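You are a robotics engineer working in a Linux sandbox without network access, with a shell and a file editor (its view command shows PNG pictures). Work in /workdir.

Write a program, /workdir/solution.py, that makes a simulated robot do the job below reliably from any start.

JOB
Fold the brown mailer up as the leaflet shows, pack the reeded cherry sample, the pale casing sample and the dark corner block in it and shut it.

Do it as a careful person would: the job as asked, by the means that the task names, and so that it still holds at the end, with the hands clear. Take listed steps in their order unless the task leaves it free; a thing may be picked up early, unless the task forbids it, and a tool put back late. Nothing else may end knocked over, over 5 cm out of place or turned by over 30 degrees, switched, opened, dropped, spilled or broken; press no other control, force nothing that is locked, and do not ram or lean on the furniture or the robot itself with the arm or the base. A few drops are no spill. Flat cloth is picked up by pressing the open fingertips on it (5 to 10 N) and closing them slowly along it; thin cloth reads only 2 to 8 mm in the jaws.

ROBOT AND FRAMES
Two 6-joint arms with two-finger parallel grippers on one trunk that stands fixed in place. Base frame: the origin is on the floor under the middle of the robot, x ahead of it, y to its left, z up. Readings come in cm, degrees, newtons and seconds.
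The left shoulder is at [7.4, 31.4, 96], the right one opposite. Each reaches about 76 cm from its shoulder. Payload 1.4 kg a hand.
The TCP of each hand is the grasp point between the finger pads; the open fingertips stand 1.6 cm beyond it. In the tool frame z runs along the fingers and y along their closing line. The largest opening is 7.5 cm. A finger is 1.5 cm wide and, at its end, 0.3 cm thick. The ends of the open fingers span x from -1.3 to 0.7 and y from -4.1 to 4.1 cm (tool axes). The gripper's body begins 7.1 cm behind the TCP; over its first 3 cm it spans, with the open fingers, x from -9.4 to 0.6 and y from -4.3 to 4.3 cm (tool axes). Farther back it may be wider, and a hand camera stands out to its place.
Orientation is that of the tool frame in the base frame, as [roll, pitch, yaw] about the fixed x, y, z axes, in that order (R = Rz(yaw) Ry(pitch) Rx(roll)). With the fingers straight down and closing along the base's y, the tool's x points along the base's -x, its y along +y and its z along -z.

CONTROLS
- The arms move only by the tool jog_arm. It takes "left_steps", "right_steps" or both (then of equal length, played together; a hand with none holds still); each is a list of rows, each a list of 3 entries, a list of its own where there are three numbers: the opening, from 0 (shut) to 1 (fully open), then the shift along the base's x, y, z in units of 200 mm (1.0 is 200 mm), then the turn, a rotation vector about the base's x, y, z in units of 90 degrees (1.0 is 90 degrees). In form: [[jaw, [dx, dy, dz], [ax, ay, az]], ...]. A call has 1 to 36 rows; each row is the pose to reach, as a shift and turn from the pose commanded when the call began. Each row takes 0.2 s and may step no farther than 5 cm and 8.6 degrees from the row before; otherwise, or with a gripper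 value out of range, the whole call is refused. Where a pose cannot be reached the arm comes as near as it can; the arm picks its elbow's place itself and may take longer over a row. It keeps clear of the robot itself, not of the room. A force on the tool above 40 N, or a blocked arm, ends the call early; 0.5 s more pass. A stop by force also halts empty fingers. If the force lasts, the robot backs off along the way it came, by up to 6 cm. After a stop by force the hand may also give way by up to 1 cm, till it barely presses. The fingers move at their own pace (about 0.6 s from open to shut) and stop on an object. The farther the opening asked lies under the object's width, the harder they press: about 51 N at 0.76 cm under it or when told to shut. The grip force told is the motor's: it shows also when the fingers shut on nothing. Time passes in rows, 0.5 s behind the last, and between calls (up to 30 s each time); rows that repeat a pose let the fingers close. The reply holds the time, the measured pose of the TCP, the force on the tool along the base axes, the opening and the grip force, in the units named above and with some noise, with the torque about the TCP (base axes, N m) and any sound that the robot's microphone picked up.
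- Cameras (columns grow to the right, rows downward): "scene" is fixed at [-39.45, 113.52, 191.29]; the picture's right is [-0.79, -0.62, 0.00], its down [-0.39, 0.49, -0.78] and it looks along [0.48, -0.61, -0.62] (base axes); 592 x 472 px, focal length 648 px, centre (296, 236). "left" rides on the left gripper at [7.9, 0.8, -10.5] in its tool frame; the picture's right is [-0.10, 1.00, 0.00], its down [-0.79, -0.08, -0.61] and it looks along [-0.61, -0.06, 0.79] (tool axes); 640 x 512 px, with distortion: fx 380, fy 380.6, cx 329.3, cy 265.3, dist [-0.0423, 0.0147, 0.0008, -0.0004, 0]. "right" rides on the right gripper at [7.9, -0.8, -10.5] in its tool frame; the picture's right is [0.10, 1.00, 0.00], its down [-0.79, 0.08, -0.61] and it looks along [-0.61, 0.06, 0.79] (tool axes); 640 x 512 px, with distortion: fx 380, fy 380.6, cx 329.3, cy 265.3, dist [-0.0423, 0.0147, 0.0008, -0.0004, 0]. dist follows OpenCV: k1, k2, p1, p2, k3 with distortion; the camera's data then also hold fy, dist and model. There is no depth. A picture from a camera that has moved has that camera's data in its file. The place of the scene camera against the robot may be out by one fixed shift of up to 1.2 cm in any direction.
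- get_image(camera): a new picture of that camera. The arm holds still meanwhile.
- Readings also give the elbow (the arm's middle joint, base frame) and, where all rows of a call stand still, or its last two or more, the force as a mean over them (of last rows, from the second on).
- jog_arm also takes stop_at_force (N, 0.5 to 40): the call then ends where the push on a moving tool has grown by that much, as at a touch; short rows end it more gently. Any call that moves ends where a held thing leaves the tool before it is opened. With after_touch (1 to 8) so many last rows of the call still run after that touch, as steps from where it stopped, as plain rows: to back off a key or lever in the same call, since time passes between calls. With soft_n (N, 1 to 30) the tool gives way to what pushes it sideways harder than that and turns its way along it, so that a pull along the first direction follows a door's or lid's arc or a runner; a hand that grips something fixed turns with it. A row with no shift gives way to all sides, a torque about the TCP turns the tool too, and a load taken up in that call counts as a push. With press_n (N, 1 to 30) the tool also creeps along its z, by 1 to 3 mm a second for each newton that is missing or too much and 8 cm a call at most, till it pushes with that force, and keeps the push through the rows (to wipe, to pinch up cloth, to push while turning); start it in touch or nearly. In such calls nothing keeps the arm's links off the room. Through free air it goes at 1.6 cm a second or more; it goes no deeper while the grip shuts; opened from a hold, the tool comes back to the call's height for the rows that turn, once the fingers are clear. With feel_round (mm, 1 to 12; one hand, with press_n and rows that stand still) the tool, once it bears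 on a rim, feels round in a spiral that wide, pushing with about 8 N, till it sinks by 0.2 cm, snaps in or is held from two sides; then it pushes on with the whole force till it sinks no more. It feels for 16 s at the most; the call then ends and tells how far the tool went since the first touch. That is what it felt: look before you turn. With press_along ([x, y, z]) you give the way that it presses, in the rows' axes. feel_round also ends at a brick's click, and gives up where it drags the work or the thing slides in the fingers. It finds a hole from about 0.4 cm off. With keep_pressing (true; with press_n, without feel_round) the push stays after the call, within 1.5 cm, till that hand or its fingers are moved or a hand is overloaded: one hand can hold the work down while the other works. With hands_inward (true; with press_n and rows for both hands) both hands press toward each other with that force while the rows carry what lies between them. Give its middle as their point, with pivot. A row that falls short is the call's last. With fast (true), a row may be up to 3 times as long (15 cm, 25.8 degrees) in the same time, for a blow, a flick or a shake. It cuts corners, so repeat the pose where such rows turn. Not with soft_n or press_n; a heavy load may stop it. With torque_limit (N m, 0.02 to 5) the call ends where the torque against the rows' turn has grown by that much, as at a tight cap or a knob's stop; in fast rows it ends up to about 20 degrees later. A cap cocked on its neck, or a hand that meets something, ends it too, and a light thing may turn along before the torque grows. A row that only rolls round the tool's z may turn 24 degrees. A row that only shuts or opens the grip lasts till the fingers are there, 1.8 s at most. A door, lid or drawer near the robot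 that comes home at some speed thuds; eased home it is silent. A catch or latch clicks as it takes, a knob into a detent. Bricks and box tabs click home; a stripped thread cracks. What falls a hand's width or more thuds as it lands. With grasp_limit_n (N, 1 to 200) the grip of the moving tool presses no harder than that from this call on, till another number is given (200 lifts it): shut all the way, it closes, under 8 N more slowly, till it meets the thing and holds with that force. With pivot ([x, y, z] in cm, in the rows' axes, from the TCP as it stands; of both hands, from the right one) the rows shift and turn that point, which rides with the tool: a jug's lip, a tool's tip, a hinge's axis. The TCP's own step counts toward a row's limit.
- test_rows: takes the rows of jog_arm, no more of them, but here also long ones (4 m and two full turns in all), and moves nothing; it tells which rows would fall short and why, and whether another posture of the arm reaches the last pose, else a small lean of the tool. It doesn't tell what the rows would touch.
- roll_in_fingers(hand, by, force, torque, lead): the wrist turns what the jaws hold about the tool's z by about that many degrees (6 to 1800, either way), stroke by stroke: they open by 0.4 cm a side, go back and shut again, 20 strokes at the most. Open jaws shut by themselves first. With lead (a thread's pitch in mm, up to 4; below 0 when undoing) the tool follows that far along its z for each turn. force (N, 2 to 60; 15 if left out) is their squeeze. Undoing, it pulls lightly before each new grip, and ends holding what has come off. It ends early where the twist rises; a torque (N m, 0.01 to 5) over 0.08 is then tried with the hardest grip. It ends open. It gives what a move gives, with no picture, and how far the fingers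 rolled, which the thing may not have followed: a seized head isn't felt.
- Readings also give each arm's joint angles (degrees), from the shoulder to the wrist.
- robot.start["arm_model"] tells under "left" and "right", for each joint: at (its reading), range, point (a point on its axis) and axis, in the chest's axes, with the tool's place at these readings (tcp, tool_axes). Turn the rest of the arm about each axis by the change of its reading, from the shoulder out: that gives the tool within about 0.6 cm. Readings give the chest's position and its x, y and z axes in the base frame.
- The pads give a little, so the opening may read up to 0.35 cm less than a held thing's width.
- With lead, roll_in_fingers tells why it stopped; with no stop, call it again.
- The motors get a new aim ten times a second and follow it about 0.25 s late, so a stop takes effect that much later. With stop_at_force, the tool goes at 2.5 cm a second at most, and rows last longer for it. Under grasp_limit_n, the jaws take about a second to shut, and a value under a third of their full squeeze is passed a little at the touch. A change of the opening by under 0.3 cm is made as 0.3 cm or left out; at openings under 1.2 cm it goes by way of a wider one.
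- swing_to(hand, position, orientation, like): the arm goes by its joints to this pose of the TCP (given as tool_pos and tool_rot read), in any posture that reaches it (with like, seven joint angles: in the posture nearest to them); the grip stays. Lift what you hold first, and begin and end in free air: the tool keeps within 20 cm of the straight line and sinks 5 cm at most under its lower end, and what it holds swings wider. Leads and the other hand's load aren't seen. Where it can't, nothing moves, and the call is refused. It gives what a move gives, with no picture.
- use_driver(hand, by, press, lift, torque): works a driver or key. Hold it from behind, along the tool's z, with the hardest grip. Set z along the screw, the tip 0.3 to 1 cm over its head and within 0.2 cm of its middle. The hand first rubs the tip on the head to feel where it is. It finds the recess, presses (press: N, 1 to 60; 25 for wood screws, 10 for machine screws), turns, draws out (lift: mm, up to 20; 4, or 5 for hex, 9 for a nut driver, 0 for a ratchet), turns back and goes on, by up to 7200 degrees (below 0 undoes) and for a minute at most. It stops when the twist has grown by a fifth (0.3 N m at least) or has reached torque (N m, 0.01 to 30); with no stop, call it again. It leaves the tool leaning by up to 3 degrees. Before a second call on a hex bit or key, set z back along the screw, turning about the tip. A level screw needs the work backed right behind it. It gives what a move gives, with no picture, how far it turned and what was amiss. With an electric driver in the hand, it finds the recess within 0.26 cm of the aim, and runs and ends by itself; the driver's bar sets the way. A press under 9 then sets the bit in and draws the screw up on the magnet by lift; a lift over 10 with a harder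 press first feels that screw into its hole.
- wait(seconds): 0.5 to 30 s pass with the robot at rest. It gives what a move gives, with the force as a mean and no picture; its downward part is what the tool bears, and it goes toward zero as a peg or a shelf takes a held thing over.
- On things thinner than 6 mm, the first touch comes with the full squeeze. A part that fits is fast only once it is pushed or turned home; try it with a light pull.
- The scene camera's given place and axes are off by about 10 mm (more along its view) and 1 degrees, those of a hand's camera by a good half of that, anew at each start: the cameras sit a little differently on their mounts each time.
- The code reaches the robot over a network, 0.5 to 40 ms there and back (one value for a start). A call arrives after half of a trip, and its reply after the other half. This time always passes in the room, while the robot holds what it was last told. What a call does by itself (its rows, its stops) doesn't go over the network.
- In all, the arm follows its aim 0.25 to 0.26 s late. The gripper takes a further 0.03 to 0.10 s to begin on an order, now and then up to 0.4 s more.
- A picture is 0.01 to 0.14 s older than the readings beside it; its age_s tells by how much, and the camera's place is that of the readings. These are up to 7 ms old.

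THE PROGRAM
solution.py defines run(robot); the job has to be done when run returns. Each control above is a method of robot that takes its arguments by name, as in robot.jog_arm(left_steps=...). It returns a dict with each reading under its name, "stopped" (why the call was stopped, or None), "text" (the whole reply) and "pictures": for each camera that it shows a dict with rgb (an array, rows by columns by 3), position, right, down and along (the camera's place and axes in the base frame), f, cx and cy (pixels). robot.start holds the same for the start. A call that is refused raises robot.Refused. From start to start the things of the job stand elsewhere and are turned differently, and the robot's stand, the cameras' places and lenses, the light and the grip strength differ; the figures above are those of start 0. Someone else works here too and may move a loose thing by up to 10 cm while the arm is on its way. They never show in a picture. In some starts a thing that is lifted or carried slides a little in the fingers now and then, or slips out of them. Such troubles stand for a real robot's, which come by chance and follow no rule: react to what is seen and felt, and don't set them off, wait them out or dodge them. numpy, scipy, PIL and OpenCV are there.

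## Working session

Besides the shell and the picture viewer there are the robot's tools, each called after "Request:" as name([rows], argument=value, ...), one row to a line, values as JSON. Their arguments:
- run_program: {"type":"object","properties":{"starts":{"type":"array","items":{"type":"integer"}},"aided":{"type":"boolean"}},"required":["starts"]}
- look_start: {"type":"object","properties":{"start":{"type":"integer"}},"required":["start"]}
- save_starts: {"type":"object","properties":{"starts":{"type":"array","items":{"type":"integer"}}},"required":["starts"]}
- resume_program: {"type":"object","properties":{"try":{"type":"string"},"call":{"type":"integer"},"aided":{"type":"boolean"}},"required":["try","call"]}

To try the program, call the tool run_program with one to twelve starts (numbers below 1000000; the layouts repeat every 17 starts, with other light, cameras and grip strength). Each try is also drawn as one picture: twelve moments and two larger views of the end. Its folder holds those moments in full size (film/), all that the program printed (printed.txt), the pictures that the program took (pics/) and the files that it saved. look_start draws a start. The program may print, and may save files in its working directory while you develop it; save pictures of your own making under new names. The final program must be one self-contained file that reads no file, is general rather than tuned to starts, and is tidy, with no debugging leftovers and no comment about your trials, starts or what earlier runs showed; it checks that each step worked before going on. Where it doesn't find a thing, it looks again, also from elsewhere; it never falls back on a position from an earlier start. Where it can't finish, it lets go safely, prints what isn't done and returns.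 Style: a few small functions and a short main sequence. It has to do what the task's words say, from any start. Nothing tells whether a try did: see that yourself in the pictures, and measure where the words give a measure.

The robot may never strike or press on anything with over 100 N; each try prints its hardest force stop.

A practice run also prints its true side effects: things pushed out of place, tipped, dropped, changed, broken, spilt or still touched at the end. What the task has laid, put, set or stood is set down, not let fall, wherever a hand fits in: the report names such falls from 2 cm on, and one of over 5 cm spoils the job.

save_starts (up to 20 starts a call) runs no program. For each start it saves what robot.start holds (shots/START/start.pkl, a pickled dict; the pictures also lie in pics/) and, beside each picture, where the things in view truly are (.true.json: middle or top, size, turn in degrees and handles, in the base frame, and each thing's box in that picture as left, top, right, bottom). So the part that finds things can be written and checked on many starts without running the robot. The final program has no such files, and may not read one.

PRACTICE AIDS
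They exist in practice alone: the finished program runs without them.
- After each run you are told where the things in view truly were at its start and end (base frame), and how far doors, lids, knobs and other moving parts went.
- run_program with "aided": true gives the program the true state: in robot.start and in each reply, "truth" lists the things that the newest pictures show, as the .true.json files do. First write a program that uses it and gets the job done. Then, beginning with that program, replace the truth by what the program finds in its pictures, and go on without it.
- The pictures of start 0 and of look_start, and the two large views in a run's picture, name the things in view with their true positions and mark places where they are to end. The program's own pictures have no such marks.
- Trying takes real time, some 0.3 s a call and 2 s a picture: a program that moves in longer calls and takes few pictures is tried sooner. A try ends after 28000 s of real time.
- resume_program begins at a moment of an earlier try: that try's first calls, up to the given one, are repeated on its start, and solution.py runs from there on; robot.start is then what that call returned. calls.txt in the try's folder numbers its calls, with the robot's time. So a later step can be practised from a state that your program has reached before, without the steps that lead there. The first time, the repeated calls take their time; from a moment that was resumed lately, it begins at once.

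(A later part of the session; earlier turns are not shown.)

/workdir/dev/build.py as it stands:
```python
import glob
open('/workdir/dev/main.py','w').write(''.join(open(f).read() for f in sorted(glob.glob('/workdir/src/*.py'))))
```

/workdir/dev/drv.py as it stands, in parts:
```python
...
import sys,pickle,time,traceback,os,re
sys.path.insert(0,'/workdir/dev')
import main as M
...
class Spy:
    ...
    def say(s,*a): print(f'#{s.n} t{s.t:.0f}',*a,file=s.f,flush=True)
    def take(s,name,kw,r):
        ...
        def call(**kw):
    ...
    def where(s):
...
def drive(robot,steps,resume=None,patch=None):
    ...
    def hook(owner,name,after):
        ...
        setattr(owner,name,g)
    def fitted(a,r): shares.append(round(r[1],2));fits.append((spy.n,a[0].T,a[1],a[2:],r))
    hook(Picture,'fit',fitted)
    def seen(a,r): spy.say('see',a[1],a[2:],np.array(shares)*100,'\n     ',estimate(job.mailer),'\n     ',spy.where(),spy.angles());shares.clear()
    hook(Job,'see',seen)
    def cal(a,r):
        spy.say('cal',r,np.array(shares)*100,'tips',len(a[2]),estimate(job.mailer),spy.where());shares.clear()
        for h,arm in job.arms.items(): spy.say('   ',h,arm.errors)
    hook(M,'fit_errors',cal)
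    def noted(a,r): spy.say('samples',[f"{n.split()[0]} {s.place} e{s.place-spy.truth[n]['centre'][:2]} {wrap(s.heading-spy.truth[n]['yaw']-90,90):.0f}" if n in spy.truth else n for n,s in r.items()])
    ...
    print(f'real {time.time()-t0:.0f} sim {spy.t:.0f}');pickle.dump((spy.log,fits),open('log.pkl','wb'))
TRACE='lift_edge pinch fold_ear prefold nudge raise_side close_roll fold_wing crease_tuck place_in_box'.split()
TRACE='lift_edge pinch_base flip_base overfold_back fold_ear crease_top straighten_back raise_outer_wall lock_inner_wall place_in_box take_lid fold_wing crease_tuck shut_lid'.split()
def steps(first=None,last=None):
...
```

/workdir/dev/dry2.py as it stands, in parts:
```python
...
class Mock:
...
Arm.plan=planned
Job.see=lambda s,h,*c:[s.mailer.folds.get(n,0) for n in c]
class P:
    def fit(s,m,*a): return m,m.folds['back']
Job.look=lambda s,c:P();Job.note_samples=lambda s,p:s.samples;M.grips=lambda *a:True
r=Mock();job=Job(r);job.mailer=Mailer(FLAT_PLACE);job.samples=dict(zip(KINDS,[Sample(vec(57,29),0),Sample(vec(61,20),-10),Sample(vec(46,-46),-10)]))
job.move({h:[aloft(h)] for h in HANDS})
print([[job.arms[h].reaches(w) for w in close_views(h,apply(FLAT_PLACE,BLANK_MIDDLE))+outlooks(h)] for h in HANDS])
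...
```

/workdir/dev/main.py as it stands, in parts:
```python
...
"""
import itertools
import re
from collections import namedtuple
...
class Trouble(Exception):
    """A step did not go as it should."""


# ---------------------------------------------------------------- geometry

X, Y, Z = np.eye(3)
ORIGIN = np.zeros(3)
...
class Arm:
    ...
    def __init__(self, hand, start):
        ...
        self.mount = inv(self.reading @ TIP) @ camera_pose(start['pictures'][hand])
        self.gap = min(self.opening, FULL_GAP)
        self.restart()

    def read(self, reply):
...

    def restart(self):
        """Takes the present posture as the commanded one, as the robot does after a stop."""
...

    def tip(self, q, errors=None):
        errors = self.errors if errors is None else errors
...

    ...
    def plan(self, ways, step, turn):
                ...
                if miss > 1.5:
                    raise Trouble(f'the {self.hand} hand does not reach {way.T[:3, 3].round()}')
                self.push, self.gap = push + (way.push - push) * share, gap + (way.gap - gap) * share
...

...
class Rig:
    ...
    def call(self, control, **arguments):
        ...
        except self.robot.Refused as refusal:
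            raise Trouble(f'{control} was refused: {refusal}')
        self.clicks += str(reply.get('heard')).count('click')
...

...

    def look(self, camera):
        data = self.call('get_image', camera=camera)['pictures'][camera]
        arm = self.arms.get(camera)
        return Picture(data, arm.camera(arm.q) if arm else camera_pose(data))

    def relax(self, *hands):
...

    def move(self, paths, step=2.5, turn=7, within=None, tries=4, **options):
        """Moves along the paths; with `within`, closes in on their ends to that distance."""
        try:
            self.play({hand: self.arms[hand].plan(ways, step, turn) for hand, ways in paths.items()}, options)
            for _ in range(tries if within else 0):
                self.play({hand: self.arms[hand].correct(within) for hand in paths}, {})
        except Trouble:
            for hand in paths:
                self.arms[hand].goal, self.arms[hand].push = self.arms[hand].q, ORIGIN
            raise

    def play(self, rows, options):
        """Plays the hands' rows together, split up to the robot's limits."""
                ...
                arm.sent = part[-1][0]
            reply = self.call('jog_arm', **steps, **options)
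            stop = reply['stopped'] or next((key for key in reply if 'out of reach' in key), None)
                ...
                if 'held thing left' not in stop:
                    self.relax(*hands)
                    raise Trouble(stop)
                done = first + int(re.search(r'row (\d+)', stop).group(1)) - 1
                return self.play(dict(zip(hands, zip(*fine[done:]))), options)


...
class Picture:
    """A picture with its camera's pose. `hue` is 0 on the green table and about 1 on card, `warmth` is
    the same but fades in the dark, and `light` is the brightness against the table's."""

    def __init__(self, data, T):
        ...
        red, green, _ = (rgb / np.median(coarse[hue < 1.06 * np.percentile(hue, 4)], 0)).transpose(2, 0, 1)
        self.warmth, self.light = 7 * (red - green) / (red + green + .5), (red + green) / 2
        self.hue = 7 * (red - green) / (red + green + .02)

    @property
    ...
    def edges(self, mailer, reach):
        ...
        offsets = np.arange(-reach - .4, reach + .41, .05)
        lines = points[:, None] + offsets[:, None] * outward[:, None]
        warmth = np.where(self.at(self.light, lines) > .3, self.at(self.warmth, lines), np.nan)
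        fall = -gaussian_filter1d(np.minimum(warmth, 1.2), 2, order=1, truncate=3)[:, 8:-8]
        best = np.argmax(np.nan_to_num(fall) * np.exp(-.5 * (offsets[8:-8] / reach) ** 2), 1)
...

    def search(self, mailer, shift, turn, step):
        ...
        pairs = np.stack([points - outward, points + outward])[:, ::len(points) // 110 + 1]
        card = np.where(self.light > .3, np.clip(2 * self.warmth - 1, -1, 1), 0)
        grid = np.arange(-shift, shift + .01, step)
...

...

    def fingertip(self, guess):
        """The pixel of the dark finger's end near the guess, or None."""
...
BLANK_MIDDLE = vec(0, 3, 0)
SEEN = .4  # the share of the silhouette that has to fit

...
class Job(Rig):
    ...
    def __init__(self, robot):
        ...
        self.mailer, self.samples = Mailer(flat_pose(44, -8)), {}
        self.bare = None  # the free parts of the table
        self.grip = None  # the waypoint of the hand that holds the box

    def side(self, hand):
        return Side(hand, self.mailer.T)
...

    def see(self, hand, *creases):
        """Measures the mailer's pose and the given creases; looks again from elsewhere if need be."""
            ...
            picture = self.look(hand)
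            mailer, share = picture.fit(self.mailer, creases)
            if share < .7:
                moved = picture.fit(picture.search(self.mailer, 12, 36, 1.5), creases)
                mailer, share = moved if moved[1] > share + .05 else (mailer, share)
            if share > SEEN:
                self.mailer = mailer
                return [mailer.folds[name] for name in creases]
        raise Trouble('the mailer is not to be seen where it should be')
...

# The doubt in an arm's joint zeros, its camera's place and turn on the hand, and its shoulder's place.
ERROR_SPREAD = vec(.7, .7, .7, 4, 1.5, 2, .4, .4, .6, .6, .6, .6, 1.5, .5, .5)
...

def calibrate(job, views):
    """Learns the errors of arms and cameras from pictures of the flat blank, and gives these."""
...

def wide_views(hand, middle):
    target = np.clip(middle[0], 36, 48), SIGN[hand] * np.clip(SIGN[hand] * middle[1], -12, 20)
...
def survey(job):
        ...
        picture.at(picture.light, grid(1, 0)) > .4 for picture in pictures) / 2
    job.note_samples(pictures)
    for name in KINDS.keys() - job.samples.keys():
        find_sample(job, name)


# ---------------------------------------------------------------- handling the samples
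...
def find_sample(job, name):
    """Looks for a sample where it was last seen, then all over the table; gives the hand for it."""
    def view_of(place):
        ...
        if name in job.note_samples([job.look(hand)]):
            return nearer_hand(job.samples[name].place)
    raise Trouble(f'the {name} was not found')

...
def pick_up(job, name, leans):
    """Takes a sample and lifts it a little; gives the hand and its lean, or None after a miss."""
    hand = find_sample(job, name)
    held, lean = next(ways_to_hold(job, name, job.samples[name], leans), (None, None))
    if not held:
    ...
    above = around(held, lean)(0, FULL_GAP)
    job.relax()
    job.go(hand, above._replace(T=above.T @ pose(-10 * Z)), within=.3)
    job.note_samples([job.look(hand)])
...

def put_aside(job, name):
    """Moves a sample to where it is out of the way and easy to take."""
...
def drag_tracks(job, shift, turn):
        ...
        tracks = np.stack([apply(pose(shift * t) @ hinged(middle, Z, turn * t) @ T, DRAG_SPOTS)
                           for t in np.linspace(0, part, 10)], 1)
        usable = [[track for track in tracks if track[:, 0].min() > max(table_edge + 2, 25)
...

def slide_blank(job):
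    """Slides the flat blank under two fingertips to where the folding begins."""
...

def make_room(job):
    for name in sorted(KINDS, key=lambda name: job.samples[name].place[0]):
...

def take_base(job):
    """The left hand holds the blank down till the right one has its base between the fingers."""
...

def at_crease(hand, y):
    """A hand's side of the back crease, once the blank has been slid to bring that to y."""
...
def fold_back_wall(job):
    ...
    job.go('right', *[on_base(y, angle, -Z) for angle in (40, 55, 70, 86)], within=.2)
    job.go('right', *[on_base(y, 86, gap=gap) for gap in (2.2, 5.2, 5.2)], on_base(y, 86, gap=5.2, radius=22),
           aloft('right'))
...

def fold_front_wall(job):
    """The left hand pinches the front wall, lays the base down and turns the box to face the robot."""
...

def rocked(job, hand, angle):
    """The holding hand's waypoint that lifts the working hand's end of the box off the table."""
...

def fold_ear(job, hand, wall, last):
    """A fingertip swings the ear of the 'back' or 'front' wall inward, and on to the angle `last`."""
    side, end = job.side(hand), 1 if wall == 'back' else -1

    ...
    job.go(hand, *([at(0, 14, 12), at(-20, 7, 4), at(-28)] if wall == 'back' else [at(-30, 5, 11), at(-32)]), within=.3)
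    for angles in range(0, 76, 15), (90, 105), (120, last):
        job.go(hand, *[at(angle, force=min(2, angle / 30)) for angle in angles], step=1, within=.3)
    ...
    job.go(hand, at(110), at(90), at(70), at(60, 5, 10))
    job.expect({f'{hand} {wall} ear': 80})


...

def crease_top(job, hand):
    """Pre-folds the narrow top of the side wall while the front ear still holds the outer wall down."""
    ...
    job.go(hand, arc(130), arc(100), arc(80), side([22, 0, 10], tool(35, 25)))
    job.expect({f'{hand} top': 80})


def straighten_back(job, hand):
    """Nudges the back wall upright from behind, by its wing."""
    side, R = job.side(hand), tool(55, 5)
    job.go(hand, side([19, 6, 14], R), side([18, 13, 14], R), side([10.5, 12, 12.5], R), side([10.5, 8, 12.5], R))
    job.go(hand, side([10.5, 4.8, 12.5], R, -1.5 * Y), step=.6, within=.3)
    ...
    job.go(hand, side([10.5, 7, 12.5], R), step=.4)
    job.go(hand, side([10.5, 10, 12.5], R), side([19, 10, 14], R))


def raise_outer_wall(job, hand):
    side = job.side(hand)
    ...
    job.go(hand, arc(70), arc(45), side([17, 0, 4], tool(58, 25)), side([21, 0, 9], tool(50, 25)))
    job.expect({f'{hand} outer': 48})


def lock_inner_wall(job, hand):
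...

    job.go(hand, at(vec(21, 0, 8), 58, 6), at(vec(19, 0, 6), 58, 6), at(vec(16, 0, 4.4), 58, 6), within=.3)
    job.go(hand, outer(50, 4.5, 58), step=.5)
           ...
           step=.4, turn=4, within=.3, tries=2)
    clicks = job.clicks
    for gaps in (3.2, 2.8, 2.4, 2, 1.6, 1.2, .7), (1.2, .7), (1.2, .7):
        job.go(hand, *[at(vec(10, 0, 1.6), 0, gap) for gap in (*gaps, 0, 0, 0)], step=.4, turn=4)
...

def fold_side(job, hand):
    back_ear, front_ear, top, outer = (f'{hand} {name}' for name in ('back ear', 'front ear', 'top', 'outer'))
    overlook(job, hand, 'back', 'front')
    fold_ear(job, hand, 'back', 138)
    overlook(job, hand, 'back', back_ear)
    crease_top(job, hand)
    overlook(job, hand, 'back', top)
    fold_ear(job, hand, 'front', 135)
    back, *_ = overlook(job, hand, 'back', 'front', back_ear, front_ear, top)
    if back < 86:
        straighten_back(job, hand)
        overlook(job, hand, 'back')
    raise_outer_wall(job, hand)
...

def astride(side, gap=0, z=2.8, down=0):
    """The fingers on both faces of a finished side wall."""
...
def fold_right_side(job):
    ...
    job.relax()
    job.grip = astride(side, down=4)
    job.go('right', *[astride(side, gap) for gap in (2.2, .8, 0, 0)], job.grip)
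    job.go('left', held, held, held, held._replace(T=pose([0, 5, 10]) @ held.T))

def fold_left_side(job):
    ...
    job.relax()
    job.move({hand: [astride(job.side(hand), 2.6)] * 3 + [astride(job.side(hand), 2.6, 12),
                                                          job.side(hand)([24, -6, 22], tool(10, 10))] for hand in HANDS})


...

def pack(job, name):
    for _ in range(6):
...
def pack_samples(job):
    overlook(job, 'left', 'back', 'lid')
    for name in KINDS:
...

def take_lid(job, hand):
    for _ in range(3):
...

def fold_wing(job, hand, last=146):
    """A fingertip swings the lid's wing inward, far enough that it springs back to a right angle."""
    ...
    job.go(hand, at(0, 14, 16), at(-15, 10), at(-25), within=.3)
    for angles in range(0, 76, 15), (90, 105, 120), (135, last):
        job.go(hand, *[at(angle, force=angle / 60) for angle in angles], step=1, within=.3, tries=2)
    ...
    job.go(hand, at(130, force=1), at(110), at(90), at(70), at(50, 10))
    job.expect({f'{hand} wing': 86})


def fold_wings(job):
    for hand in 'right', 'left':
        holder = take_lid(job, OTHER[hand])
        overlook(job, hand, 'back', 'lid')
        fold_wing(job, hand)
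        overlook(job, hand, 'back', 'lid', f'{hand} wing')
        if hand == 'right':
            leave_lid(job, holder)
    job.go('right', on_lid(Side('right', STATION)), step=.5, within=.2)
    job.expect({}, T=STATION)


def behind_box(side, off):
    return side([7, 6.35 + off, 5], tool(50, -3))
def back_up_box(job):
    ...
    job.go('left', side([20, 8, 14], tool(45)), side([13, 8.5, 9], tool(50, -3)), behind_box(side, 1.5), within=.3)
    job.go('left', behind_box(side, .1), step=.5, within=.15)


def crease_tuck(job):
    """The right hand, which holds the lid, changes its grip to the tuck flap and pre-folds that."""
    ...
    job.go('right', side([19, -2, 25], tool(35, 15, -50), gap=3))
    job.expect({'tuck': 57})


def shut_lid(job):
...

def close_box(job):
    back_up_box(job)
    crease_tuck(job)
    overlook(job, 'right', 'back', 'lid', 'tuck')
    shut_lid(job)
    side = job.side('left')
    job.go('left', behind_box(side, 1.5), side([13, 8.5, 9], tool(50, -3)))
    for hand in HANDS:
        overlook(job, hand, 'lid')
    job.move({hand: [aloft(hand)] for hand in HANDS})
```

```bash
cd /workdir; cat > dev/ed.py <<'E'
class F:
    def __init__(s,name):
        import glob;s.p=glob.glob(f'/workdir/src/{name}*.py')[0];s.s=open(s.p).read()
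    def rep(s,a,b,cnt=1):
        assert s.s.count(a)==cnt,(a,s.s.count(a));s.s=s.s.replace(a,b);return s
    def between(s,a,b,new):
        i=s.s.index(a);j=s.s.index(b,i) if b else len(s.s);s.s=s.s[:i]+new+s.s[j:];return s
    def save(s):
        open(s.p,'w').write(s.s);import runpy;runpy.run_path('/workdir/dev/build.py')
E
python - <<'E'
import sys;sys.path.insert(0,'/workdir/dev')
from ed import F
f=F('a')
f.rep('''    """A step did not go as it should."""
''','''    """A step did not go as it should."""


class Hitch(Trouble):
    """A move was stopped, refused or out of reach."""
''')
f.rep("raise Trouble(f'the {self.hand} hand does not","raise Hitch(f'the {self.hand} hand does not")
f.rep("raise Trouble(f'{control} was refused","raise Hitch(f'{control} was refused")
f.rep('''        self.gap = min(self.opening, FULL_GAP)
        self.restart()
''','''        self.sent, self.goal, self.bias = self.reading, self.q, np.zeros(6)
        self.gap, self.push = min(self.opening, FULL_GAP), ORIGIN
''')
f.between("    def restart(self):","    def tip(self","")
f.rep('''    def look(self, camera):
        data = self.call('get_image', camera=camera)['pictures'][camera]
        arm = self.arms.get(camera)
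        return Picture(data, arm.camera(arm.q) if arm else camera_pose(data))
''','''    def look(self, hand):
        arm = self.arms[hand]
        return Picture(self.call('get_image', camera=hand)['pictures'][hand], arm.camera(arm.q))
''')
f.rep('''        except Trouble:
            for hand in paths:
                self.arms[hand].goal, self.arms[hand].push = self.arms[hand].q, ORIGIN
            raise
''','''        except Hitch:
            self.relax(*paths)
            for hand in paths:
                self.arms[hand].goal, self.arms[hand].push = self.arms[hand].q, ORIGIN
            raise
''')
f.rep('''                    self.relax(*hands)
                    raise Trouble(stop)
''','''                    raise Hitch(stop)
''')
f.rep("within=None, tries=4, **options):","within=None, tries=4):").rep("for hand, ways in paths.items()}, options)","for hand, ways in paths.items()})").rep("for hand in paths}, {})","for hand in paths})")
f.rep("def play(self, rows, options):","def play(self, rows):").rep("**steps, **options)","**steps)").rep("zip(*fine[done:]))), options)","zip(*fine[done:]))))")
f.save()

f=F('b')
f.rep('''    """A picture with its camera's pose. `hue` is 0 on the green table and about 1 on card, `warmth` is
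    the same but fades in the dark, and `light` is the brightness against the table's."""
''','''    """A picture with its camera's pose. `light` is the brightness against the table's. `hue` is 0 on the
    green table and about 1 on card; `warmth` is the same, but fades in the shade and is nan on the dark hands."""
''')
f.rep('''        self.warmth, self.light = 7 * (red - green) / (red + green + .5), (red + green) / 2
        self.hue = 7 * (red - green) / (red + green + .02)
''','''        self.hue, self.light = 7 * (red - green) / (red + green + .02), (red + green) / 2
        warmth = 7 * (red - green) / (red + green + .5)
        self.warmth = np.where((self.light > .3) | (warmth > .75), warmth, np.nan)
''')
f.rep('''        lines = points[:, None] + offsets[:, None] * outward[:, None]
        warmth = np.where(self.at(self.light, lines) > .3, self.at(self.warmth, lines), np.nan)
''','''        warmth = self.at(self.warmth, points[:, None] + offsets[:, None] * outward[:, None])
''')
f.rep("card = np.where(self.light > .3, np.clip(2 * self.warmth - 1, -1, 1), 0)","card = np.clip(2 * self.warmth - 1, -1, 1)")
f.rep('''    def fingertip(self, guess):''','''    def scan(self, mailer, crease):
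        """The fold of a flap at which its edges fall best on edges in the picture."""
        flat, bent = (mailer.folded({crease: angle}).rim(slice(None)) for angle in (0, 50))
        moving = np.flatnonzero(norm(bent - flat, axis=1) > .8)
        angles, scores = np.arange(-10, 121, 2), []
        for trial in (mailer.folded({crease: angle}) for angle in angles):
            points = trial.rim(moving)
            rays = unit(points - self.eye)
            across = unit(np.cross(trial.rim(moving, RIM_ALONG, 0), rays))
            light, hue = (self.at(image, points + vec(-.3, 0, .3)[:, None, None] * across)
                          for image in (self.light, self.hue))
            contrast = np.minimum(np.ptp(np.log(light + .05), 0) + .4 * np.ptp(hue, 0), .6) * (hue.max(0) > .7)
            facing = abs((trial.frames()[RIM_PANEL[moving], :3, 2] * rays).sum(1))
            scores.append(np.nansum(contrast * np.clip(facing * 3, .5, 1)))
        return angles[gaussian_filter1d(scores, 1).argmax()]

    def fingertip(self, guess):''')
f.save()

f=F('c')
f.rep('''        self.bare = None  # the free parts of the table
        self.grip = None  # the waypoint of the hand that holds the box
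''','''        self.bare = None  # the free parts of the table
        self.picture = None  # the last one that showed the mailer
        self.holder, self.grip = None, None  # the hand that holds the mailer in place, and its waypoint
''')
f.rep('''    def see(self, hand, *creases):''','''    def hold(self, hand, *ways, **options):
        self.go(hand, *ways, **options)
        self.holder, self.grip = hand, ways[-1]

    def see(self, hand, *creases):''')
f.rep("                self.mailer = mailer\n","                self.mailer, self.picture = mailer, picture\n")
f.rep('''# The doubt in an arm's''','''def let_go(job, hand):
    """Sets down the sample that a hand may hold, opens the hand and draws it back."""
    arm = job.arms[hand]
    T = arm.tip(arm.q)
    job.relax(hand)
    if arm.gap < 3.5 < arm.opening:
        T = pose(-T[2, 3] * Z) @ T
        job.go(hand, Way(T, ORIGIN, ORIGIN, arm.gap), step=.6)
    opened = Way(T, ORIGIN, ORIGIN, min(arm.opening + 2, FULL_GAP))
    job.go(hand, *[opened] * 3, opened._replace(T=T @ pose(-np.clip(20 - T[2, 3], 0, 10) * Z)), aloft(hand))


def retried(failure, tries=3):
    """Repeats a step till it tells that it has worked. After a hitch the working hands draw back first."""
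    def decorate(step):
        def repeated(job, *arguments):
            for _ in range(tries):
                try:
                    if result := step(job, *arguments):
                        return result
                except Hitch:
                    for hand in HANDS:
                        job.go(hand, job.grip) if hand == job.holder else let_go(job, hand)
            raise Trouble(failure.format(*arguments))
        return repeated
    return decorate


# The doubt in an arm's''')
f.between("def calibrate(job, views):","def wide_views",'''@retried('the pictures of the blank do not agree')
def calibrate(job, views):
    """Learns the errors of arms and cameras from pictures of the flat blank, and gives these."""
    shots, tips, taken = [], [], []
    for hand, arm in job.arms.items():
        for way in filter(arm.reaches, views(hand, apply(job.mailer.T, BLANK_MIDDLE))):
            job.go(hand, way, way, step=4)
            picture = job.look(hand)
            taken.append((arm, arm.q, picture))
            tips += [(arm, picture, tip) for tip in fingertips_in(picture, arm)]
            mailer, share = picture.fit(picture.search(job.mailer, 12, 18, 2), (), range(6), (3, 2, 1, .5, .3))
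            edges = picture.edges(mailer, .3)
            if share > SEEN and len(edges[0]) > 50:
                shots.append(Shot(arm, arm.q, picture, edges))
        job.go(hand, aloft(hand), step=4)
    enough = all(sum(shot.arm is arm for shot in shots) > 1 for arm in job.arms.values())
    if not (enough and fit_errors(job, shots, tips)):
        return find_blank(job)
    for arm, q, picture in taken:
        picture.T = arm.camera(q)
    return [picture for _, _, picture in taken]


''')
f.rep('''    job.note_samples(pictures)
    for name in KINDS.keys() - job.samples.keys():
        find_sample(job, name)
''','''    job.note_samples(pictures)
    for name in KINDS:
        if name not in job.samples:
            find_sample(job, name)
''')
f.rep("then all over the table; gives the hand for it.","then all over the table.")
f.rep("            return nearer_hand(job.samples[name].place)\n","            return\n")
f.rep("    hand = find_sample(job, name)\n","    hand = nearer_hand(job.samples[name].place)\n")
f.between("def put_aside(job, name):","# ------",'''@retried('the {} could not be put aside', 10)
def put_aside(job, name):
    """Moves a sample to where it is out of the way and easy to take."""
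    find_sample(job, name)
    if ready_to_pack(job, name) and not in_the_way(job, footprint(name, job.samples[name])):
        return True
    if taken := pick_up(job, name, (PACKING_LEAN, 12, 36, 0)):
        hand, lean = taken
        job.samples[name] = parking_place(job, name, hand, lean)
        at = around(job.samples[name], lean)
        job.go(hand, at(3.5, 3), within=.3)
        job.go(hand, at(0, 3, 2), step=.6)
        job.go(hand, *[at(.3, 6.5)] * 3, at(8, 6.5))
    return False


''')
f.rep("for t in np.linspace(0, part, 10)], 1)","for t in np.linspace(0, part, 14)], 1)")
f.between("def slide_blank(job):","def make_room",'''@retried('the blank could not be slid into place', 16)
def slide_blank(job):
    """Slides the flat blank under two fingertips toward where the folding begins."""
    middle, press = apply(job.mailer.T, BLANK_MIDDLE), -DRAG_FORCE * Z
    job.move({hand: [pointing(hand, [42, np.clip(middle[1], -12, 4) + 8 * SIGN[hand]], 18, 22, 8)]
              for hand in HANDS}, step=4)
    job.see(nearer_hand(middle))
    shift = apply(FLAT_PLACE, BLANK_MIDDLE) - apply(job.mailer.T, BLANK_MIDDLE)
    turn = -bearing(job.mailer.T[:, 0])
    if abs(turn) < 4 and norm(shift) < 1.5:
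        job.move({hand: [aloft(hand)] for hand in HANDS}, step=4)
        return True
    tracks = drag_tracks(job, shift, np.clip(turn * 1.1, -45, 45)).items()
    job.move({hand: [poke(hand, track[0], 6), poke(hand, track[0], 1.5)] for hand, track in tracks}, step=3)
    job.move({hand: [poke(hand, track[0], 0, press)] for hand, track in tracks}, step=.5)
    job.move({hand: [poke(hand, b, 0, press + DRAG_FORCE / 2 * unit(b - a)) for a, b in zip(track, track[1:])]
              for hand, track in tracks}, step=4)
    job.move({hand: [poke(hand, track[-1], 0, press), poke(hand, track[-1], 1.2), poke(hand, track[-1], 6)]
              for hand, track in tracks})
    (a, b), (c, d) = (track[[0, -1]] for _, track in tracks)
    turned = hinged((a + c) / 2, Z, .85 * wrap(bearing(b - d) - bearing(a - c)))
    job.expect({}, T=pose((b + d - a - c) / 2) @ turned @ job.mailer.T)
    return False


''')
f.save()

f=F('d')
f.between("def take_base(job):","def at_crease",'''@retried('the blank could not be lifted', 6)
def get_under_blank(job):
    job.go('right', pointing('right', job.mailer.T[:3, 3] - 9 * Y, 18, 15, 5, gap=FULL_GAP))
    job.see('right')
    return any(lift_edge(job) for _ in range(2)) and pinch_base(job)


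def take_base(job):
    """The left hand holds the blank down till the right one has its base between the fingers."""
    def holding(out, z, down=0, tilt=55):
        return job.side('left')([out, 0, z], tool(tilt), -down * Z)

    job.relax()
    job.go('left', holding(12, 8), holding(8.5, 1.2))
    job.hold('left', holding(8.5, .1, 2), holding(8.5, .1, 14), step=.4)
    get_under_blank(job)
    job.go('left', holding(8.5, .3), holding(12, 3.5), holding(32, 10, tilt=30), aloft('left'))
    job.holder = None


''')
f.rep('''    job.go('right', *[on_base(y, 86, gap=gap) for gap''','''    job.relax()
    job.go('right', *[on_base(y, 86, gap=gap) for gap''')
f.between("def fold_front_wall(job):","def rocked",'''def on_front_wall(job, back, front=0, radius=3.2, gap=0, down=0):
    """The left fingers on both faces of the front wall, while the back wall lies on the table."""
    place = vec(HALF_DEPTH, -5, .15) + 11.3 * spoke(180 - back) + radius * spoke(180 - back - front)
    return job.side('left')(place, tool(back + front - 90, 24), -down * Z, gap)


@retried('the front wall could not be pinched')
def take_front_wall(job):
    job.relax()
    job.go('left', pointing('left', apply(job.mailer.T, [2, 9, 0]), 26, 30, 12))
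    back, _ = job.see('left', 'back', 'front')
    job.go('left', on_front_wall(job, back, 0, 13, 6), on_front_wall(job, back, gap=6), within=.2)
    job.go('left', *[on_front_wall(job, back, gap=gap) for gap in (4.5, 3, 1.5, .75, 0, 0, 0)])
    return pinches_card(job, 'left') or let_go(job, 'left')


def fold_front_wall(job):
    """The left hand pinches the front wall, lays the base down and turns the box to face the robot."""
    take_front_wall(job)
    job.go('left', on_front_wall(job, min(job.mailer.folds['back'], 70)),
           *[on_front_wall(job, 60 * (1 - t), 90 * t) for t in np.linspace(0, 1, 6)],
           on_front_wall(job, 0, 90, down=2), step=1.5, turn=4)
    way, T = on_front_wall(job, 0, 90, down=1), job.mailer.T
    job.go('left', *[way._replace(T=blend(T, STATION, t) @ inv(T) @ way.T) for t in np.linspace(.1, 1, 10)], turn=5)
    job.mailer = Mailer(STATION, {'back': 82, 'front': 90})
    job.hold('left', job.side('left')([5, -HALF_DEPTH, 3.35], tool(24, 0, -90), -4 * Z))
    if not pinches_card(job, 'left'):
        raise Trouble('the front wall slipped out of the fingers')


# ---------------------------------------------------------------- the side walls

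def overlook(job, hand, *creases):
    """Looks at the box from the hand's side and measures it."""
    job.relax(hand)
    job.go(hand, job.side(hand)([22.5, -7, 18], tool(35, 11)), step=3)
    return job.see(hand, *creases)


def fold_of(job, hand, flap, expected, wall='back'):
    """Looks at the box and gives the fold of a flap."""
    job.expect({flap: expected})
    overlook(job, hand, wall)
    job.expect({flap: job.picture.scan(job.mailer, flap)})
    return job.mailer.folds[flap]


''')
f.rep('''def fold_ear(job, hand, wall, last):
    """A fingertip swings the ear of the 'back' or 'front' wall inward, and on to the angle `last`."""
''','''@retried('the {} {} ear does not stay folded')
def fold_ear(job, hand, wall):
    """A fingertip swings the ear of the 'back' or 'front' wall inward, far enough that it stays."""
''')
f.rep("(120, last):","(120, 136):")
f.rep("    job.expect({f'{hand} {wall} ear': 80})\n","    return fold_of(job, hand, f'{hand} {wall} ear', 82) > 64\n")
f.rep("def crease_top(job, hand):","@retried('the top of the {} wall does not stay folded')\ndef crease_top(job, hand):")
f.rep("    job.expect({f'{hand} top': 80})\n","    return fold_of(job, hand, f'{hand} top', 85) > 58\n")
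f.rep("def straighten_back(job, hand):","@retried('the back wall does not stay upright')\ndef straighten_back(job, hand):")
f.rep("side([19, 10, 14], R))\n","side([19, 10, 14], R))\n    return overlook(job, hand, 'back')[0] > 83\n")
f.rep("def raise_outer_wall(job, hand):","@retried('the {} outer wall does not stay up')\ndef raise_outer_wall(job, hand):")
f.rep("    job.expect({f'{hand} outer': 48})\n","    return fold_of(job, hand, f'{hand} outer', 48) > 30\n")
f.rep("    clicks = job.clicks\n","").rep("    job.go(hand, at(vec(21, 0, 8), 58, 6)","    clicks = job.clicks\n    job.go(hand, at(vec(21, 0, 8), 58, 6)")
f.between("def fold_side(job, hand):","def astride",'''def fold_side(job, hand):
    overlook(job, hand, 'back', 'front')
    fold_ear(job, hand, 'back')
    crease_top(job, hand)
    fold_ear(job, hand, 'front')
    if job.mailer.folds['back'] < 86:
        straighten_back(job, hand)
    raise_outer_wall(job, hand)
    lock_inner_wall(job, hand)


''')
f.rep('''    job.grip = astride(side, down=4)
    job.go('right', *[astride(side, gap) for gap in (2.2, .8, 0, 0)], job.grip)
''','''    job.hold('right', *[astride(side, gap) for gap in (2.2, .8, 0, 0)], astride(side, down=4))
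''')
f.rep('''    job.move({hand: [astride(job.side(hand), 2.6)] * 3 + [astride(job.side(hand), 2.6, 12),
                                                          job.side(hand)([24, -6, 22], tool(10, 10))] for hand in HANDS})
''','''    job.move({side.hand: [*[astride(side, 2.6)] * 3, astride(side, 2.6, 12), side([24, -6, 22], tool(10, 10))]
              for side in map(job.side, HANDS)})
    job.holder = None
    job.expect({'back': 90, 'front': 90})
''')
f.save()

f=F('e')
f.between("def pack(job, name):","# ------",'''def lies_in_box(job, hand, name):
    job.relax(hand)
    job.go(hand, job.side(hand)([9, -4, 17], tool(20, 5)))
    job.see(hand, 'lid')
    kind = KINDS[name]
    spots = vec(*itertools.product(kind.slot + vec(-1, 0, 1), (0, 1, 2), [1.2]))
    hue = np.median(job.picture.at(job.picture.hue, apply(job.mailer.T, spots)))
    job.go(hand, aloft(hand))
    return (hue - 1.05) * np.sign(kind.hue - 1) > .15


@retried('the {} could not be packed', 6)
def pack(job, name):
    find_sample(job, name)
    if not ready_to_pack(job, name):
        put_aside(job, name)
    if not (taken := pick_up(job, name, [PACKING_LEAN])):
        return False
    set_down = place_in_box(job, taken[0], name)
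    return lies_in_box(job, taken[0], name) or set_down


def pack_samples(job):
    overlook(job, 'left', 'lid')
    for name in KINDS:
        pack(job, name)


''')
f.between("def take_lid(job, hand):","def fold_wing",'''@retried('the lid could not be pinched')
def take_lid(job, hand):
    overlook(job, hand, 'lid')
    side = job.side(hand)
    job.go(hand, beside_lid(side), on_lid(side, 11, 5.2), within=.3)
    job.go(hand, on_lid(side, 0, 5.2), within=.2)
    job.hold(hand, *[on_lid(side, 0, gap) for gap in (3.75, 2.25, 1.1, 0, 0, 0)], on_lid(side, down=3))
    return side if pinches_card(job, hand) else leave_lid(job, side)


def leave_lid(job, side):
    job.holder = None
    job.go(side.hand, on_lid(side), *[on_lid(side, 0, 4.5)] * 3, on_lid(side, 11, 4.5), beside_lid(side))


@retried('the {} wing does not stay folded')
''')
f.rep("def fold_wing(job, hand, last=146):","def fold_wing(job, hand):").rep("(135, last)","(135, 146)")
f.rep("    job.expect({f'{hand} wing': 86})\n","    return fold_of(job, hand, f'{hand} wing', 86, 'lid') > 70\n")
f.between("def fold_wings(job):","def behind_box",'''def fold_wings(job):
    for hand in 'right', 'left':
        holder = take_lid(job, OTHER[hand])
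        overlook(job, hand, 'lid')
        fold_wing(job, hand)
        if hand == 'right':
            leave_lid(job, holder)
    job.hold('right', on_lid(Side('right', STATION)), step=.5, within=.2)
    job.expect({}, T=STATION)


''')
f.rep("overlook(job, 'left', 'back', 'lid')","overlook(job, 'left', 'lid')")
f.rep("    job.go('left', behind_box(side, .1)","    job.hold('left', behind_box(side, .1)")
f.rep("    job.expect({'tuck': 57})\n","    job.expect({'tuck': 57})\n    return overlook(job, 'right', 'lid', 'tuck')[1] > 40\n")
f.between("def close_box(job):",None,'''def close_box(job):
    back_up_box(job)
    crease_tuck(job)
    shut_lid(job)
    side = job.side('left')
    job.go('left', behind_box(side, 1.5), side([13, 8.5, 9], tool(50, -3)))
    job.holder = None
    for hand in HANDS:
        overlook(job, hand, 'lid')
    job.move({hand: [aloft(hand)] for hand in HANDS})


# ---------------------------------------------------------------- the job

STEPS = {
    'find the things': survey,
    'make room for folding': make_room,
    'fold the back wall': fold_back_wall,
    'fold the front wall': fold_front_wall,
    'fold and lock the right wall': fold_right_side,
    'fold and lock the left wall': fold_left_side,
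    'pack the samples': pack_samples,
    "fold the lid's wings": fold_wings,
    'shut the lid': close_box,
}


def run(robot):
    job = Job(robot)
    for number, step in enumerate(STEPS.values()):
        try:
            step(job)
        except Exception as trouble:
            for hand in HANDS:
                with contextlib.suppress(Trouble):
                    let_go(job, hand)
            return print(f'Gave up: {trouble}. Not done: {", ".join(list(STEPS)[number:])}.')
    print('The mailer is folded, packed and shut.')
''')
f.save()
F('a').rep("import itertools\n","import contextlib\nimport itertools\n").save()
s=open('dev/drv.py').read()
s=s.replace("    hook(Job,'see',seen)\n","    hook(Job,'see',seen)\n    hook(Picture,'scan',lambda a,r:spy.say('scan',a[2],r))\n    hook(M,'let_go',lambda a,r:spy.say('let_go',a[1]))\n    hook(Rig,'move',lambda a,r:0)\n")
s=s.replace("TRACE='lift_edge pinch fold_ear prefold nudge raise_side close_roll fold_wing crease_tuck place_in_box'.split()\n","").replace("TRACE='lift_edge pinch_base flip_base overfold_back fold_ear crease_top straighten_back raise_outer_wall lock_inner_wall place_in_box take_lid fold_wing crease_tuck shut_lid'","TRACE='lift_edge pinch_base flip_base overfold_back straighten_back lock_inner_wall place_in_box lies_in_box take_lid crease_tuck shut_lid'")
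open('dev/drv.py','w').write(s)
E
python - <<'E'
import re
s=open('/workdir/dev/dry2.py').read()
s=s.replace("Job.see=lambda s,h,*c:[s.mailer.folds.get(n,0) for n in c]","def see(s,h,*c):\n    s.picture=P();return [s.mailer.folds.get(n,0)+(4 if n=='back' else 0) for n in c]\nJob.see=see")
s=s.replace("    def fit(s,m,*a): return m,m.folds['back']","    hue=0\n    def fit(s,m,*a): return m,m.folds['back']\n    def scan(s,m,c): return m.folds[c]\n    def at(s,*a): return 1")
open('/workdir/dev/dry2.py','w').write(s)
E
python dev/dry2.py
cat > tmp/t11.py <<'E'
import sys,time;sys.path.insert(0,'/workdir/dev')
from rl import *
R=Run('87:14');out=[]
for n,cs in (191,['right back ear','right front ear','right top','right outer']),(208,['right back ear','right top']),(224,['right back ear','right top']),(234,['right back ear','right front ear','right top']),(255,['right outer']),(285,['left back ear']),(298,['left top']),(308,['left back ear','left front ear','left top']),(320,['left outer']),(406,['right wing']),(417,['right wing']),(425,['left wing']),(435,['left wing']),(438,['left wing','tuck']),(459,['tuck','right wing']):
    p=R.picture(n);f=[x for x in R.fits if x[0]==n][-1];m,sh=p.fit(f[2],*f[3]);print(n,f'{f[4][1]:.2f} {sh:.2f}',[(c,int(p.scan(m,c))) for c in cs])
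E
python tmp/t11.py
```

```text
[[np.True_, np.True_, np.True_, np.True_, np.True_, np.True_, np.True_, np.True_, np.True_], [np.True_, np.True_, np.True_, np.True_, np.True_, np.True_, np.True_, np.True_, np.True_]]
fold_back_wall 49 121
  near ['<module>', 'fold_front_wall'] left 0.6 [35.  -5.2 12.7] [ 60.  59.  43.  84. 126.  54.]
  near ['<module>', 'fold_front_wall'] left 0.31 [35.  -6.9 11.5] [ 60.  62.  38.  84. 123.  55.]
fold_front_wall 59 141
  near ['fold_side', 'repeated', 'straighten_back'] right 0.01 [ 56. -18.  14.] [-3. 73. 25. 78. 35.  1.]
fold_right_side 164 310
  near ['fold_side', 'repeated', 'straighten_back'] left 0.01 [56. 18. 14.] [-3. 73. 25. 78. 35.  1.]
fold_left_side 268 481
pack_samples 383 626
fold_wings 449 728
  near ['<module>', 'close_box', 'crease_tuck'] right 0.3 [49.  -3.5 16.9] [ 32.  37. 142. -84.  77. -90.]
close_box 523 840
191 0.48 0.48 [('right back ear', -10), ('right front ear', 0), ('right top', 2), ('right outer', 0)]
208 0.56 0.54 [('right back ear', 86), ('right top', 2)]
224 0.61 0.60 [('right back ear', 84), ('right top', 90)]
234 0.62 0.60 [('right back ear', 84), ('right front ear', 82), ('right top', 90)]
255 0.56 0.45 [('right outer', 48)]
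285 0.75 0.71 [('left back ear', 78)]
298 0.60 0.69 [('left top', 88)]
308 0.69 0.66 [('left back ear', 78), ('left front ear', 84), ('left top', 88)]
320 0.72 0.60 [('left outer', 46)]
406 0.59 0.61 [('right wing', 4)]
417 0.69 0.70 [('right wing', 88)]
425 0.95 0.73 [('left wing', 0)]
435 0.84 0.68 [('left wing', 80)]
438 0.83 0.71 [('left wing', 80), ('tuck', -2)]
459 0.77 0.67 [('tuck', 0), ('right wing', 88)]
```

```bash
cd /workdir; python - <<'E'
import sys;sys.path.insert(0,'/workdir/dev')
from ed import F
f=F('c')
f.rep("SEEN = .4 ","SEEN = .35 ")
f.rep('''    def see(self, hand, *creases):
        """Measures the mailer's pose and the given creases; looks again from elsewhere if need be."""''','''    def see(self, hand, *creases, guesses=({},)):
        """Measures the mailer's pose and the given creases, beginning from each of the guessed folds;
        looks again from elsewhere if need be."""''')
f.rep('''            mailer, share = picture.fit(self.mailer, creases)
            if share < .7:
                moved = picture.fit(picture.search(self.mailer, 12, 36, 1.5), creases)
                mailer, share = moved if moved[1] > share + .05 else (mailer, share)
''','''            mailer, share = max((picture.fit(self.mailer.folded(folds), creases) for folds in guesses),
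                                key=lambda fit: fit[1])
            if share < .65:
                moved = picture.fit(picture.search(mailer._replace(T=self.mailer.T), 12, 36, 1.5), creases)
                mailer, share = moved if moved[1] > share + .05 else (mailer, share)
''')
f.save()
f=F('d')
f.rep("def overlook(job, hand, *creases):","def overlook(job, hand, *creases, **options):").rep("    return job.see(hand, *creases)\n","    return job.see(hand, *creases, **options)\n")
f.rep("side([18, 13, 14], R), side([10.5, 12, 12.5], R)","side([18, 11.5, 13.5], R), side([10.5, 11, 12.5], R)")
f.save()
f=F('e')
f.between("def fold_wings(job):","def behind_box",'''def fold_wings(job):
    for hand, holder in ('right', 'left'), ('left', 'right'):
        take_lid(job, holder)
        overlook(job, hand, 'lid')
        fold_wing(job, hand)
        job.expect({}, T=STATION)
        job.go(holder, on_lid(job.side(holder)), step=.5, within=.2)
        leave_lid(job, job.side(holder))


''')
f.rep("return side if pinches_card(job, hand) else leave_lid(job, side)","return pinches_card(job, hand) or leave_lid(job, side)")
f.between("def crease_tuck(job):","# ------",'''@retried('the tuck flap does not stay folded')
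def crease_tuck(job):
    """The right hand pinches the tuck flap and pre-folds it."""
    def at(angle, back=0, gap=0, down=0):
        T = lid_end(np.interp(angle, [60, 107], [-1, -18]), angle)
        return side(apply(T, vec(3.5, 0, 3) + back * spoke(45)), T[:3, :3] @ SLANT_IN, -down * Z, gap)

    _, start = overlook(job, 'right', 'lid', 'tuck')
    side = job.side('right')
    job.go('right', beside_lid(side), at(start, 7, 5.2), within=.3)
    job.go('right', at(start, 0, 5.2), within=.2)
    job.go('right', *[at(start, 0, gap) for gap in (3.75, 2.25, 1.1, 0, 0, 0)])
    for angles in np.linspace(start, 60, 5)[1:], (75, 90), (100, 107):
        job.go('right', *[at(angle, down=2) for angle in angles], step=1, turn=5, within=.3, tries=2)
    job.wait(SET_TIME)
    job.relax('right')
    job.go('right', at(100), at(85), at(70), *[at(65, 0, 3)] * 3, at(65, 7, 3), step=1.5, turn=5)
    job.go('right', before_lid(side))
    return overlook(job, 'right', 'lid', 'tuck', guesses=[{'tuck': angle} for angle in (57, 30, 0)])[1] > 40


def before_lid(side):
    return side([19, -2, 25], tool(35, 15, -50), gap=6)


def turned(lean):
    return rot(X, lean) @ tool(42, 0, -90)


def steer_tuck(job, start):
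    """The open fingers hold the tuck flap folded against the lid and swing it in behind the front wall."""
    side = job.side('right')

    def at(lid, tuck, gap=None, off=.2, force=0):
        place = apply(lid_end(lid, tuck), [2, off, 3.6])
        lean = min(np.interp(lid, [0, 68], [-6, 44]) + (110 - tuck) / 3, 44)
        gap = gap or (.2 - apply(inv(lid_end(lid)), place)[1]) / cos(lid - lean)
        return side(place, turned(lean), lid_end(lid)[:3, :3] @ [0, -force, (57 - tuck) / 20], gap, -pad(gap, -.5))

    job.go('right', before_lid(side), side([11, 1, 24], tool(35, 10, -90), gap=6))
    job.go('right', at(start, 57, 6, 3), at(start, 57, 6, 1.2), within=.3)
    job.go('right', *[at(start + tuck / 20 - 3, tuck, 6) for tuck in (60, 75, 90, 102, 108)], step=.6, within=.25)
    job.go('right', *[at(start + 3, 108)] * 3)
    for lids in (10, 20), (30, 40), (52,), (60,), (68,):
        if lids[0] > start:
            job.go('right', *[at(lid, 110, force=1 + lid / 40) for lid in lids], step=.5, turn=3, within=.2)


@retried('the lid does not stay shut')
def shut_lid(job):
    """Brings the tuck flap in and presses the lid down; with its flaps inside it stays there."""
    side, start = job.side('right'), max(job.mailer.folds['lid'], 0)

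    def on_top(lid, gap=6, down=0, off=.2):
        return side(apply(lid_end(lid), [2, off, -2.46]), turned(15), -down * Z, gap, pad(gap, .5))

    if start < 66:
        steer_tuck(job, start)
    else:
        job.go('right', before_lid(side), on_top(70, 4.5, off=5))
    job.go('right', on_top(70, 4.5, 3), on_top(72, down=3), step=.4, turn=3, within=.3)
    job.go('right', on_top(80, down=6), on_top(90, down=10), step=.4, within=.2, tries=2)
    job.wait(8)
    job.relax('right')
    job.go('right', on_top(88, down=3), on_top(80), on_top(80, off=6))
    guesses = [{'lid': lid, 'tuck': 90 if lid > 66 else 60} for lid in (90, 78, 55, 35, 10)]
    return overlook(job, 'right', 'lid', guesses=guesses)[0] > 86


def close_box(job):
    back_up_box(job)
    crease_tuck(job)
    shut_lid(job)
    side = job.side('left')
    job.go('left', behind_box(side, 1.5), side([13, 8.5, 9], tool(50, -3)), side([20, 8, 14], tool(45)))
    job.move({hand: [aloft(hand)] for hand in HANDS})


''')
f.save()
s=open('dev/drv.py').read()
s=s.replace("def seen(a,r): spy.say('see',a[1],a[2:],np.array(shares)*100,","def seen(a,r): spy.say('see',a[1],a[2:],(np.array(shares)*100).round(),")
open('dev/drv.py','w').write(s)
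s=open('dev/dry2.py').read()
s=s.replace("def see(s,h,*c):\n    s.picture=P();","def see(s,h,*c,guesses=({},)):\n    s.expect({**{n:s.mailer.folds.get(n,0) for n in c},**guesses[0]});s.picture=P();")
open('dev/dry2.py','w').write(s)
E
python dev/dry2.py; sed -i 's/fits.append((spy.n,a\[0\].T,a\[1\],a\[2:\],r))/fits.append((spy.n,a[0].T,a[1],a[2:],r))/' dev/drv.py; grep -n "pickle.dump((job" dev/drv.py
```

```text
[[np.True_, np.True_, np.True_, np.True_, np.True_, np.True_, np.True_, np.True_, np.True_], [np.True_, np.True_, np.True_, np.True_, np.True_, np.True_, np.True_, np.True_, np.True_]]
fold_back_wall 49 121
  near ['<module>', 'fold_front_wall'] left 0.6 [35.  -5.2 12.7] [ 60.  59.  43.  84. 126.  54.]
  near ['<module>', 'fold_front_wall'] left 0.31 [35.  -6.9 11.5] [ 60.  62.  38.  84. 123.  55.]
fold_front_wall 59 141
fold_right_side 164 310
fold_left_side 268 481
pack_samples 383 626
fold_wings 455 735
  near ['close_box', 'repeated', 'crease_tuck'] right 0.3 [49.  -3.5 16.9] [ 32.  37. 142. -84.  77. -90.]
close_box 534 856
66:            job.robot=None;pickle.dump((job,spy.n,spy.truth),open(name+'.pkl','wb'));job.robot=spy
```

```bash
cd /workdir; cp solution.py dev/sol_drive.py; cat > solution.py <<'E'
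import sys; sys.path.insert(0,'/workdir/dev')
from drv import *
def probe(job):
    h='right';a=job.arms[h];p=vec(44,-55)
    def ref():
        job.relax();job.go(h,poke(h,p,16),poke(h,p,8),poke(h,p,8));print(difference(a.tip(a.goal),a.tip(a.q)))
    ref();ref()
    for k in range(2):
        try: job.go(h,poke(h,p,1),poke(h,p,-14,-10*Z),step=1.5)
        except Hitch as e: print(str(e)[:200],a.place())
        let_go(job,h);ref()
def run(robot): drive(robot,[('probe',probe)])
E
```

```text
(no output)
```

Request:
run_program(starts=[16], aided=true)

```text
start 16: the program ran to its end; ended at 28 s after 8 calls; force stops 2, the hardest at 44 N; side effects: none; picture: runs/088_start16/film.png
truly, at the start (base frame, cm): brown mailer middle [41.6, -4.5, 74.1], turned -86.0 degrees; reeded cherry sample middle [33.2, 26.8, 74.9], turned 104.0 degrees; brown mailer inside top [42.0, -4.5, 74.3], turned -86.0 degrees; pale casing sample middle [57.8, 17.8, 74.9], turned -105.0 degrees; dark corner block middle [48.6, -40.5, 74.9], turned -137.0 degrees; brown mailer right front ear middle [33.8, -17.1, 74.1], turned to -0.0 degrees (shut 90.0, open 0.0); brown mailer right outer wall middle [42.5, -17.5, 74.1], turned to -0.0 degrees (shut 90.0, open 0.0); brown mailer right wall top middle [42.8, -20.9, 74.1], turned to 0.0 degrees (shut 90.0, open 0.0); brown mailer right inner wall middle [43.1, -24.4, 74.1], turned to 0.0 degrees (shut 90.0, open 0.0); brown mailer front wall middle [32.8, -5.2, 74.1], turned to 0.0 degrees (shut 90.0, open 0.0); brown mailer right back ear middle [51.1, -15.8, 74.1], turned to 0.0 degrees (shut 90.0, open 0.0); brown mailer left front ear middle [32.0, 6.8, 74.1], turned to -0.0 degrees (shut 90.0, open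 0.0); brown mailer left inner wall middle [40.1, 15.4, 74.1], turned to 0.0 degrees (shut 90.0, open 0.0); brown mailer left wall top middle [40.3, 11.9, 74.1], turned to 0.0 degrees (shut 90.0, open 0.0); brown mailer left outer wall middle [40.6, 8.5, 74.1], turned to -0.0 degrees (shut 90.0, open 0.0); brown mailer back wall middle [50.4, -3.8, 74.1], turned to -0.0 degrees (shut 90.0, open 0.0)
truly, at the end (base frame, cm): brown mailer middle [41.6, -4.5, 74.1], turned -86.0 degrees; reeded cherry sample middle [33.2, 26.8, 74.9], turned 104.0 degrees; brown mailer inside top [42.0, -4.5, 74.3], turned -86.0 degrees; pale casing sample middle [57.8, 17.8, 74.9], turned -105.0 degrees; dark corner block middle [48.6, -40.5, 74.9], turned -137.0 degrees; brown mailer left front ear middle [32.0, 6.8, 74.1], turned to -0.0 degrees (shut 90.0, open 0.0); brown mailer left inner wall middle [40.1, 15.4, 74.1], turned to 0.0 degrees (shut 90.0, open 0.0); brown mailer left wall top middle [40.3, 11.9, 74.1], turned to 0.0 degrees (shut 90.0, open 0.0); brown mailer left outer wall middle [40.6, 8.5, 74.1], turned to -0.0 degrees (shut 90.0, open 0.0); brown mailer right inner wall middle [43.1, -24.4, 74.1], turned to 0.0 degrees (shut 90.0, open 0.0); brown mailer left back ear middle [49.3, 8.1, 74.1], turned to 0.0 degrees (shut 90.0, open 0.0); brown mailer front wall middle [32.8, -5.2, 74.1], turned to 0.0 degrees (shut 90.0, open 0.0); brown mailer right wall top middle [42.8, -20.9, 74.1], turned to 0.0 degrees (shut 90.0, open 0.0); brown mailer right outer wall middle [42.5, -17.5, 74.1], turned to -0.0 degrees (shut 90.0, open 0.0); brown mailer back wall middle [50.4, -3.8, 74.1], turned to -0.0 degrees (shut 90.0, open 0.0); brown mailer left lid wing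 middle [58.2, 7.8, 74.1], turned to 0.0 degrees (shut 90.0, open 0.0)
truly, parts that move: brown mailer right front ear turns from 90 (shut) to 0 (open) degrees: -0 at the start, -0 to -0 on the way, -0 at the end; brown mailer right outer wall turns from 90 (shut) to 0 (open) degrees: -0 at the start, -0 to -0 on the way, -0 at the end; brown mailer right wall top turns from 90 (shut) to 0 (open) degrees: 0 at the start, 0 to 0 on the way, 0 at the end; brown mailer right inner wall turns from 90 (shut) to 0 (open) degrees: 0 at the start, 0 to 0 on the way, 0 at the end; brown mailer front wall turns from 90 (shut) to 0 (open) degrees: 0 at the start, 0 to 0 on the way, 0 at the end; brown mailer right back ear turns from 90 (shut) to 0 (open) degrees: 0 at the start, 0 to 0 on the way, 0 at the end; brown mailer left front ear turns from 90 (shut) to 0 (open) degrees: -0 at the start, -0 to -0 on the way, -0 at the end; brown mailer left inner wall turns from 90 (shut) to 0 (open) degrees: 0 at the start, 0 to 0 on the way, 0 at the end
(array([-0. ,  0.1, -0.1]), array([-0. , -0. ,  0.2]))
(array([ 0., -0.,  0.]), array([-0. , -0.4, -0.2]))
stopped in row 14 (right hand): the force on the tool passed its limit at 44 N (the readings are from after the stop); the commanded pose is now the measured one [ 43.4 -54.6   0. ]
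(array([ 0.6, -0.4, -1. ]), array([-1.1, -1.3, -0.1]))
stopped in row 7 (right hand): the force on the tool passed its limit at 40 N (the readings are from after the stop); the commanded pose is now the measured one [ 44.6 -55.2   0.4]
(array([-0.3, -0.2, -0.2]), array([-0.1,  0.3, -0.3]))
probe 8; real 17 sim 28
```

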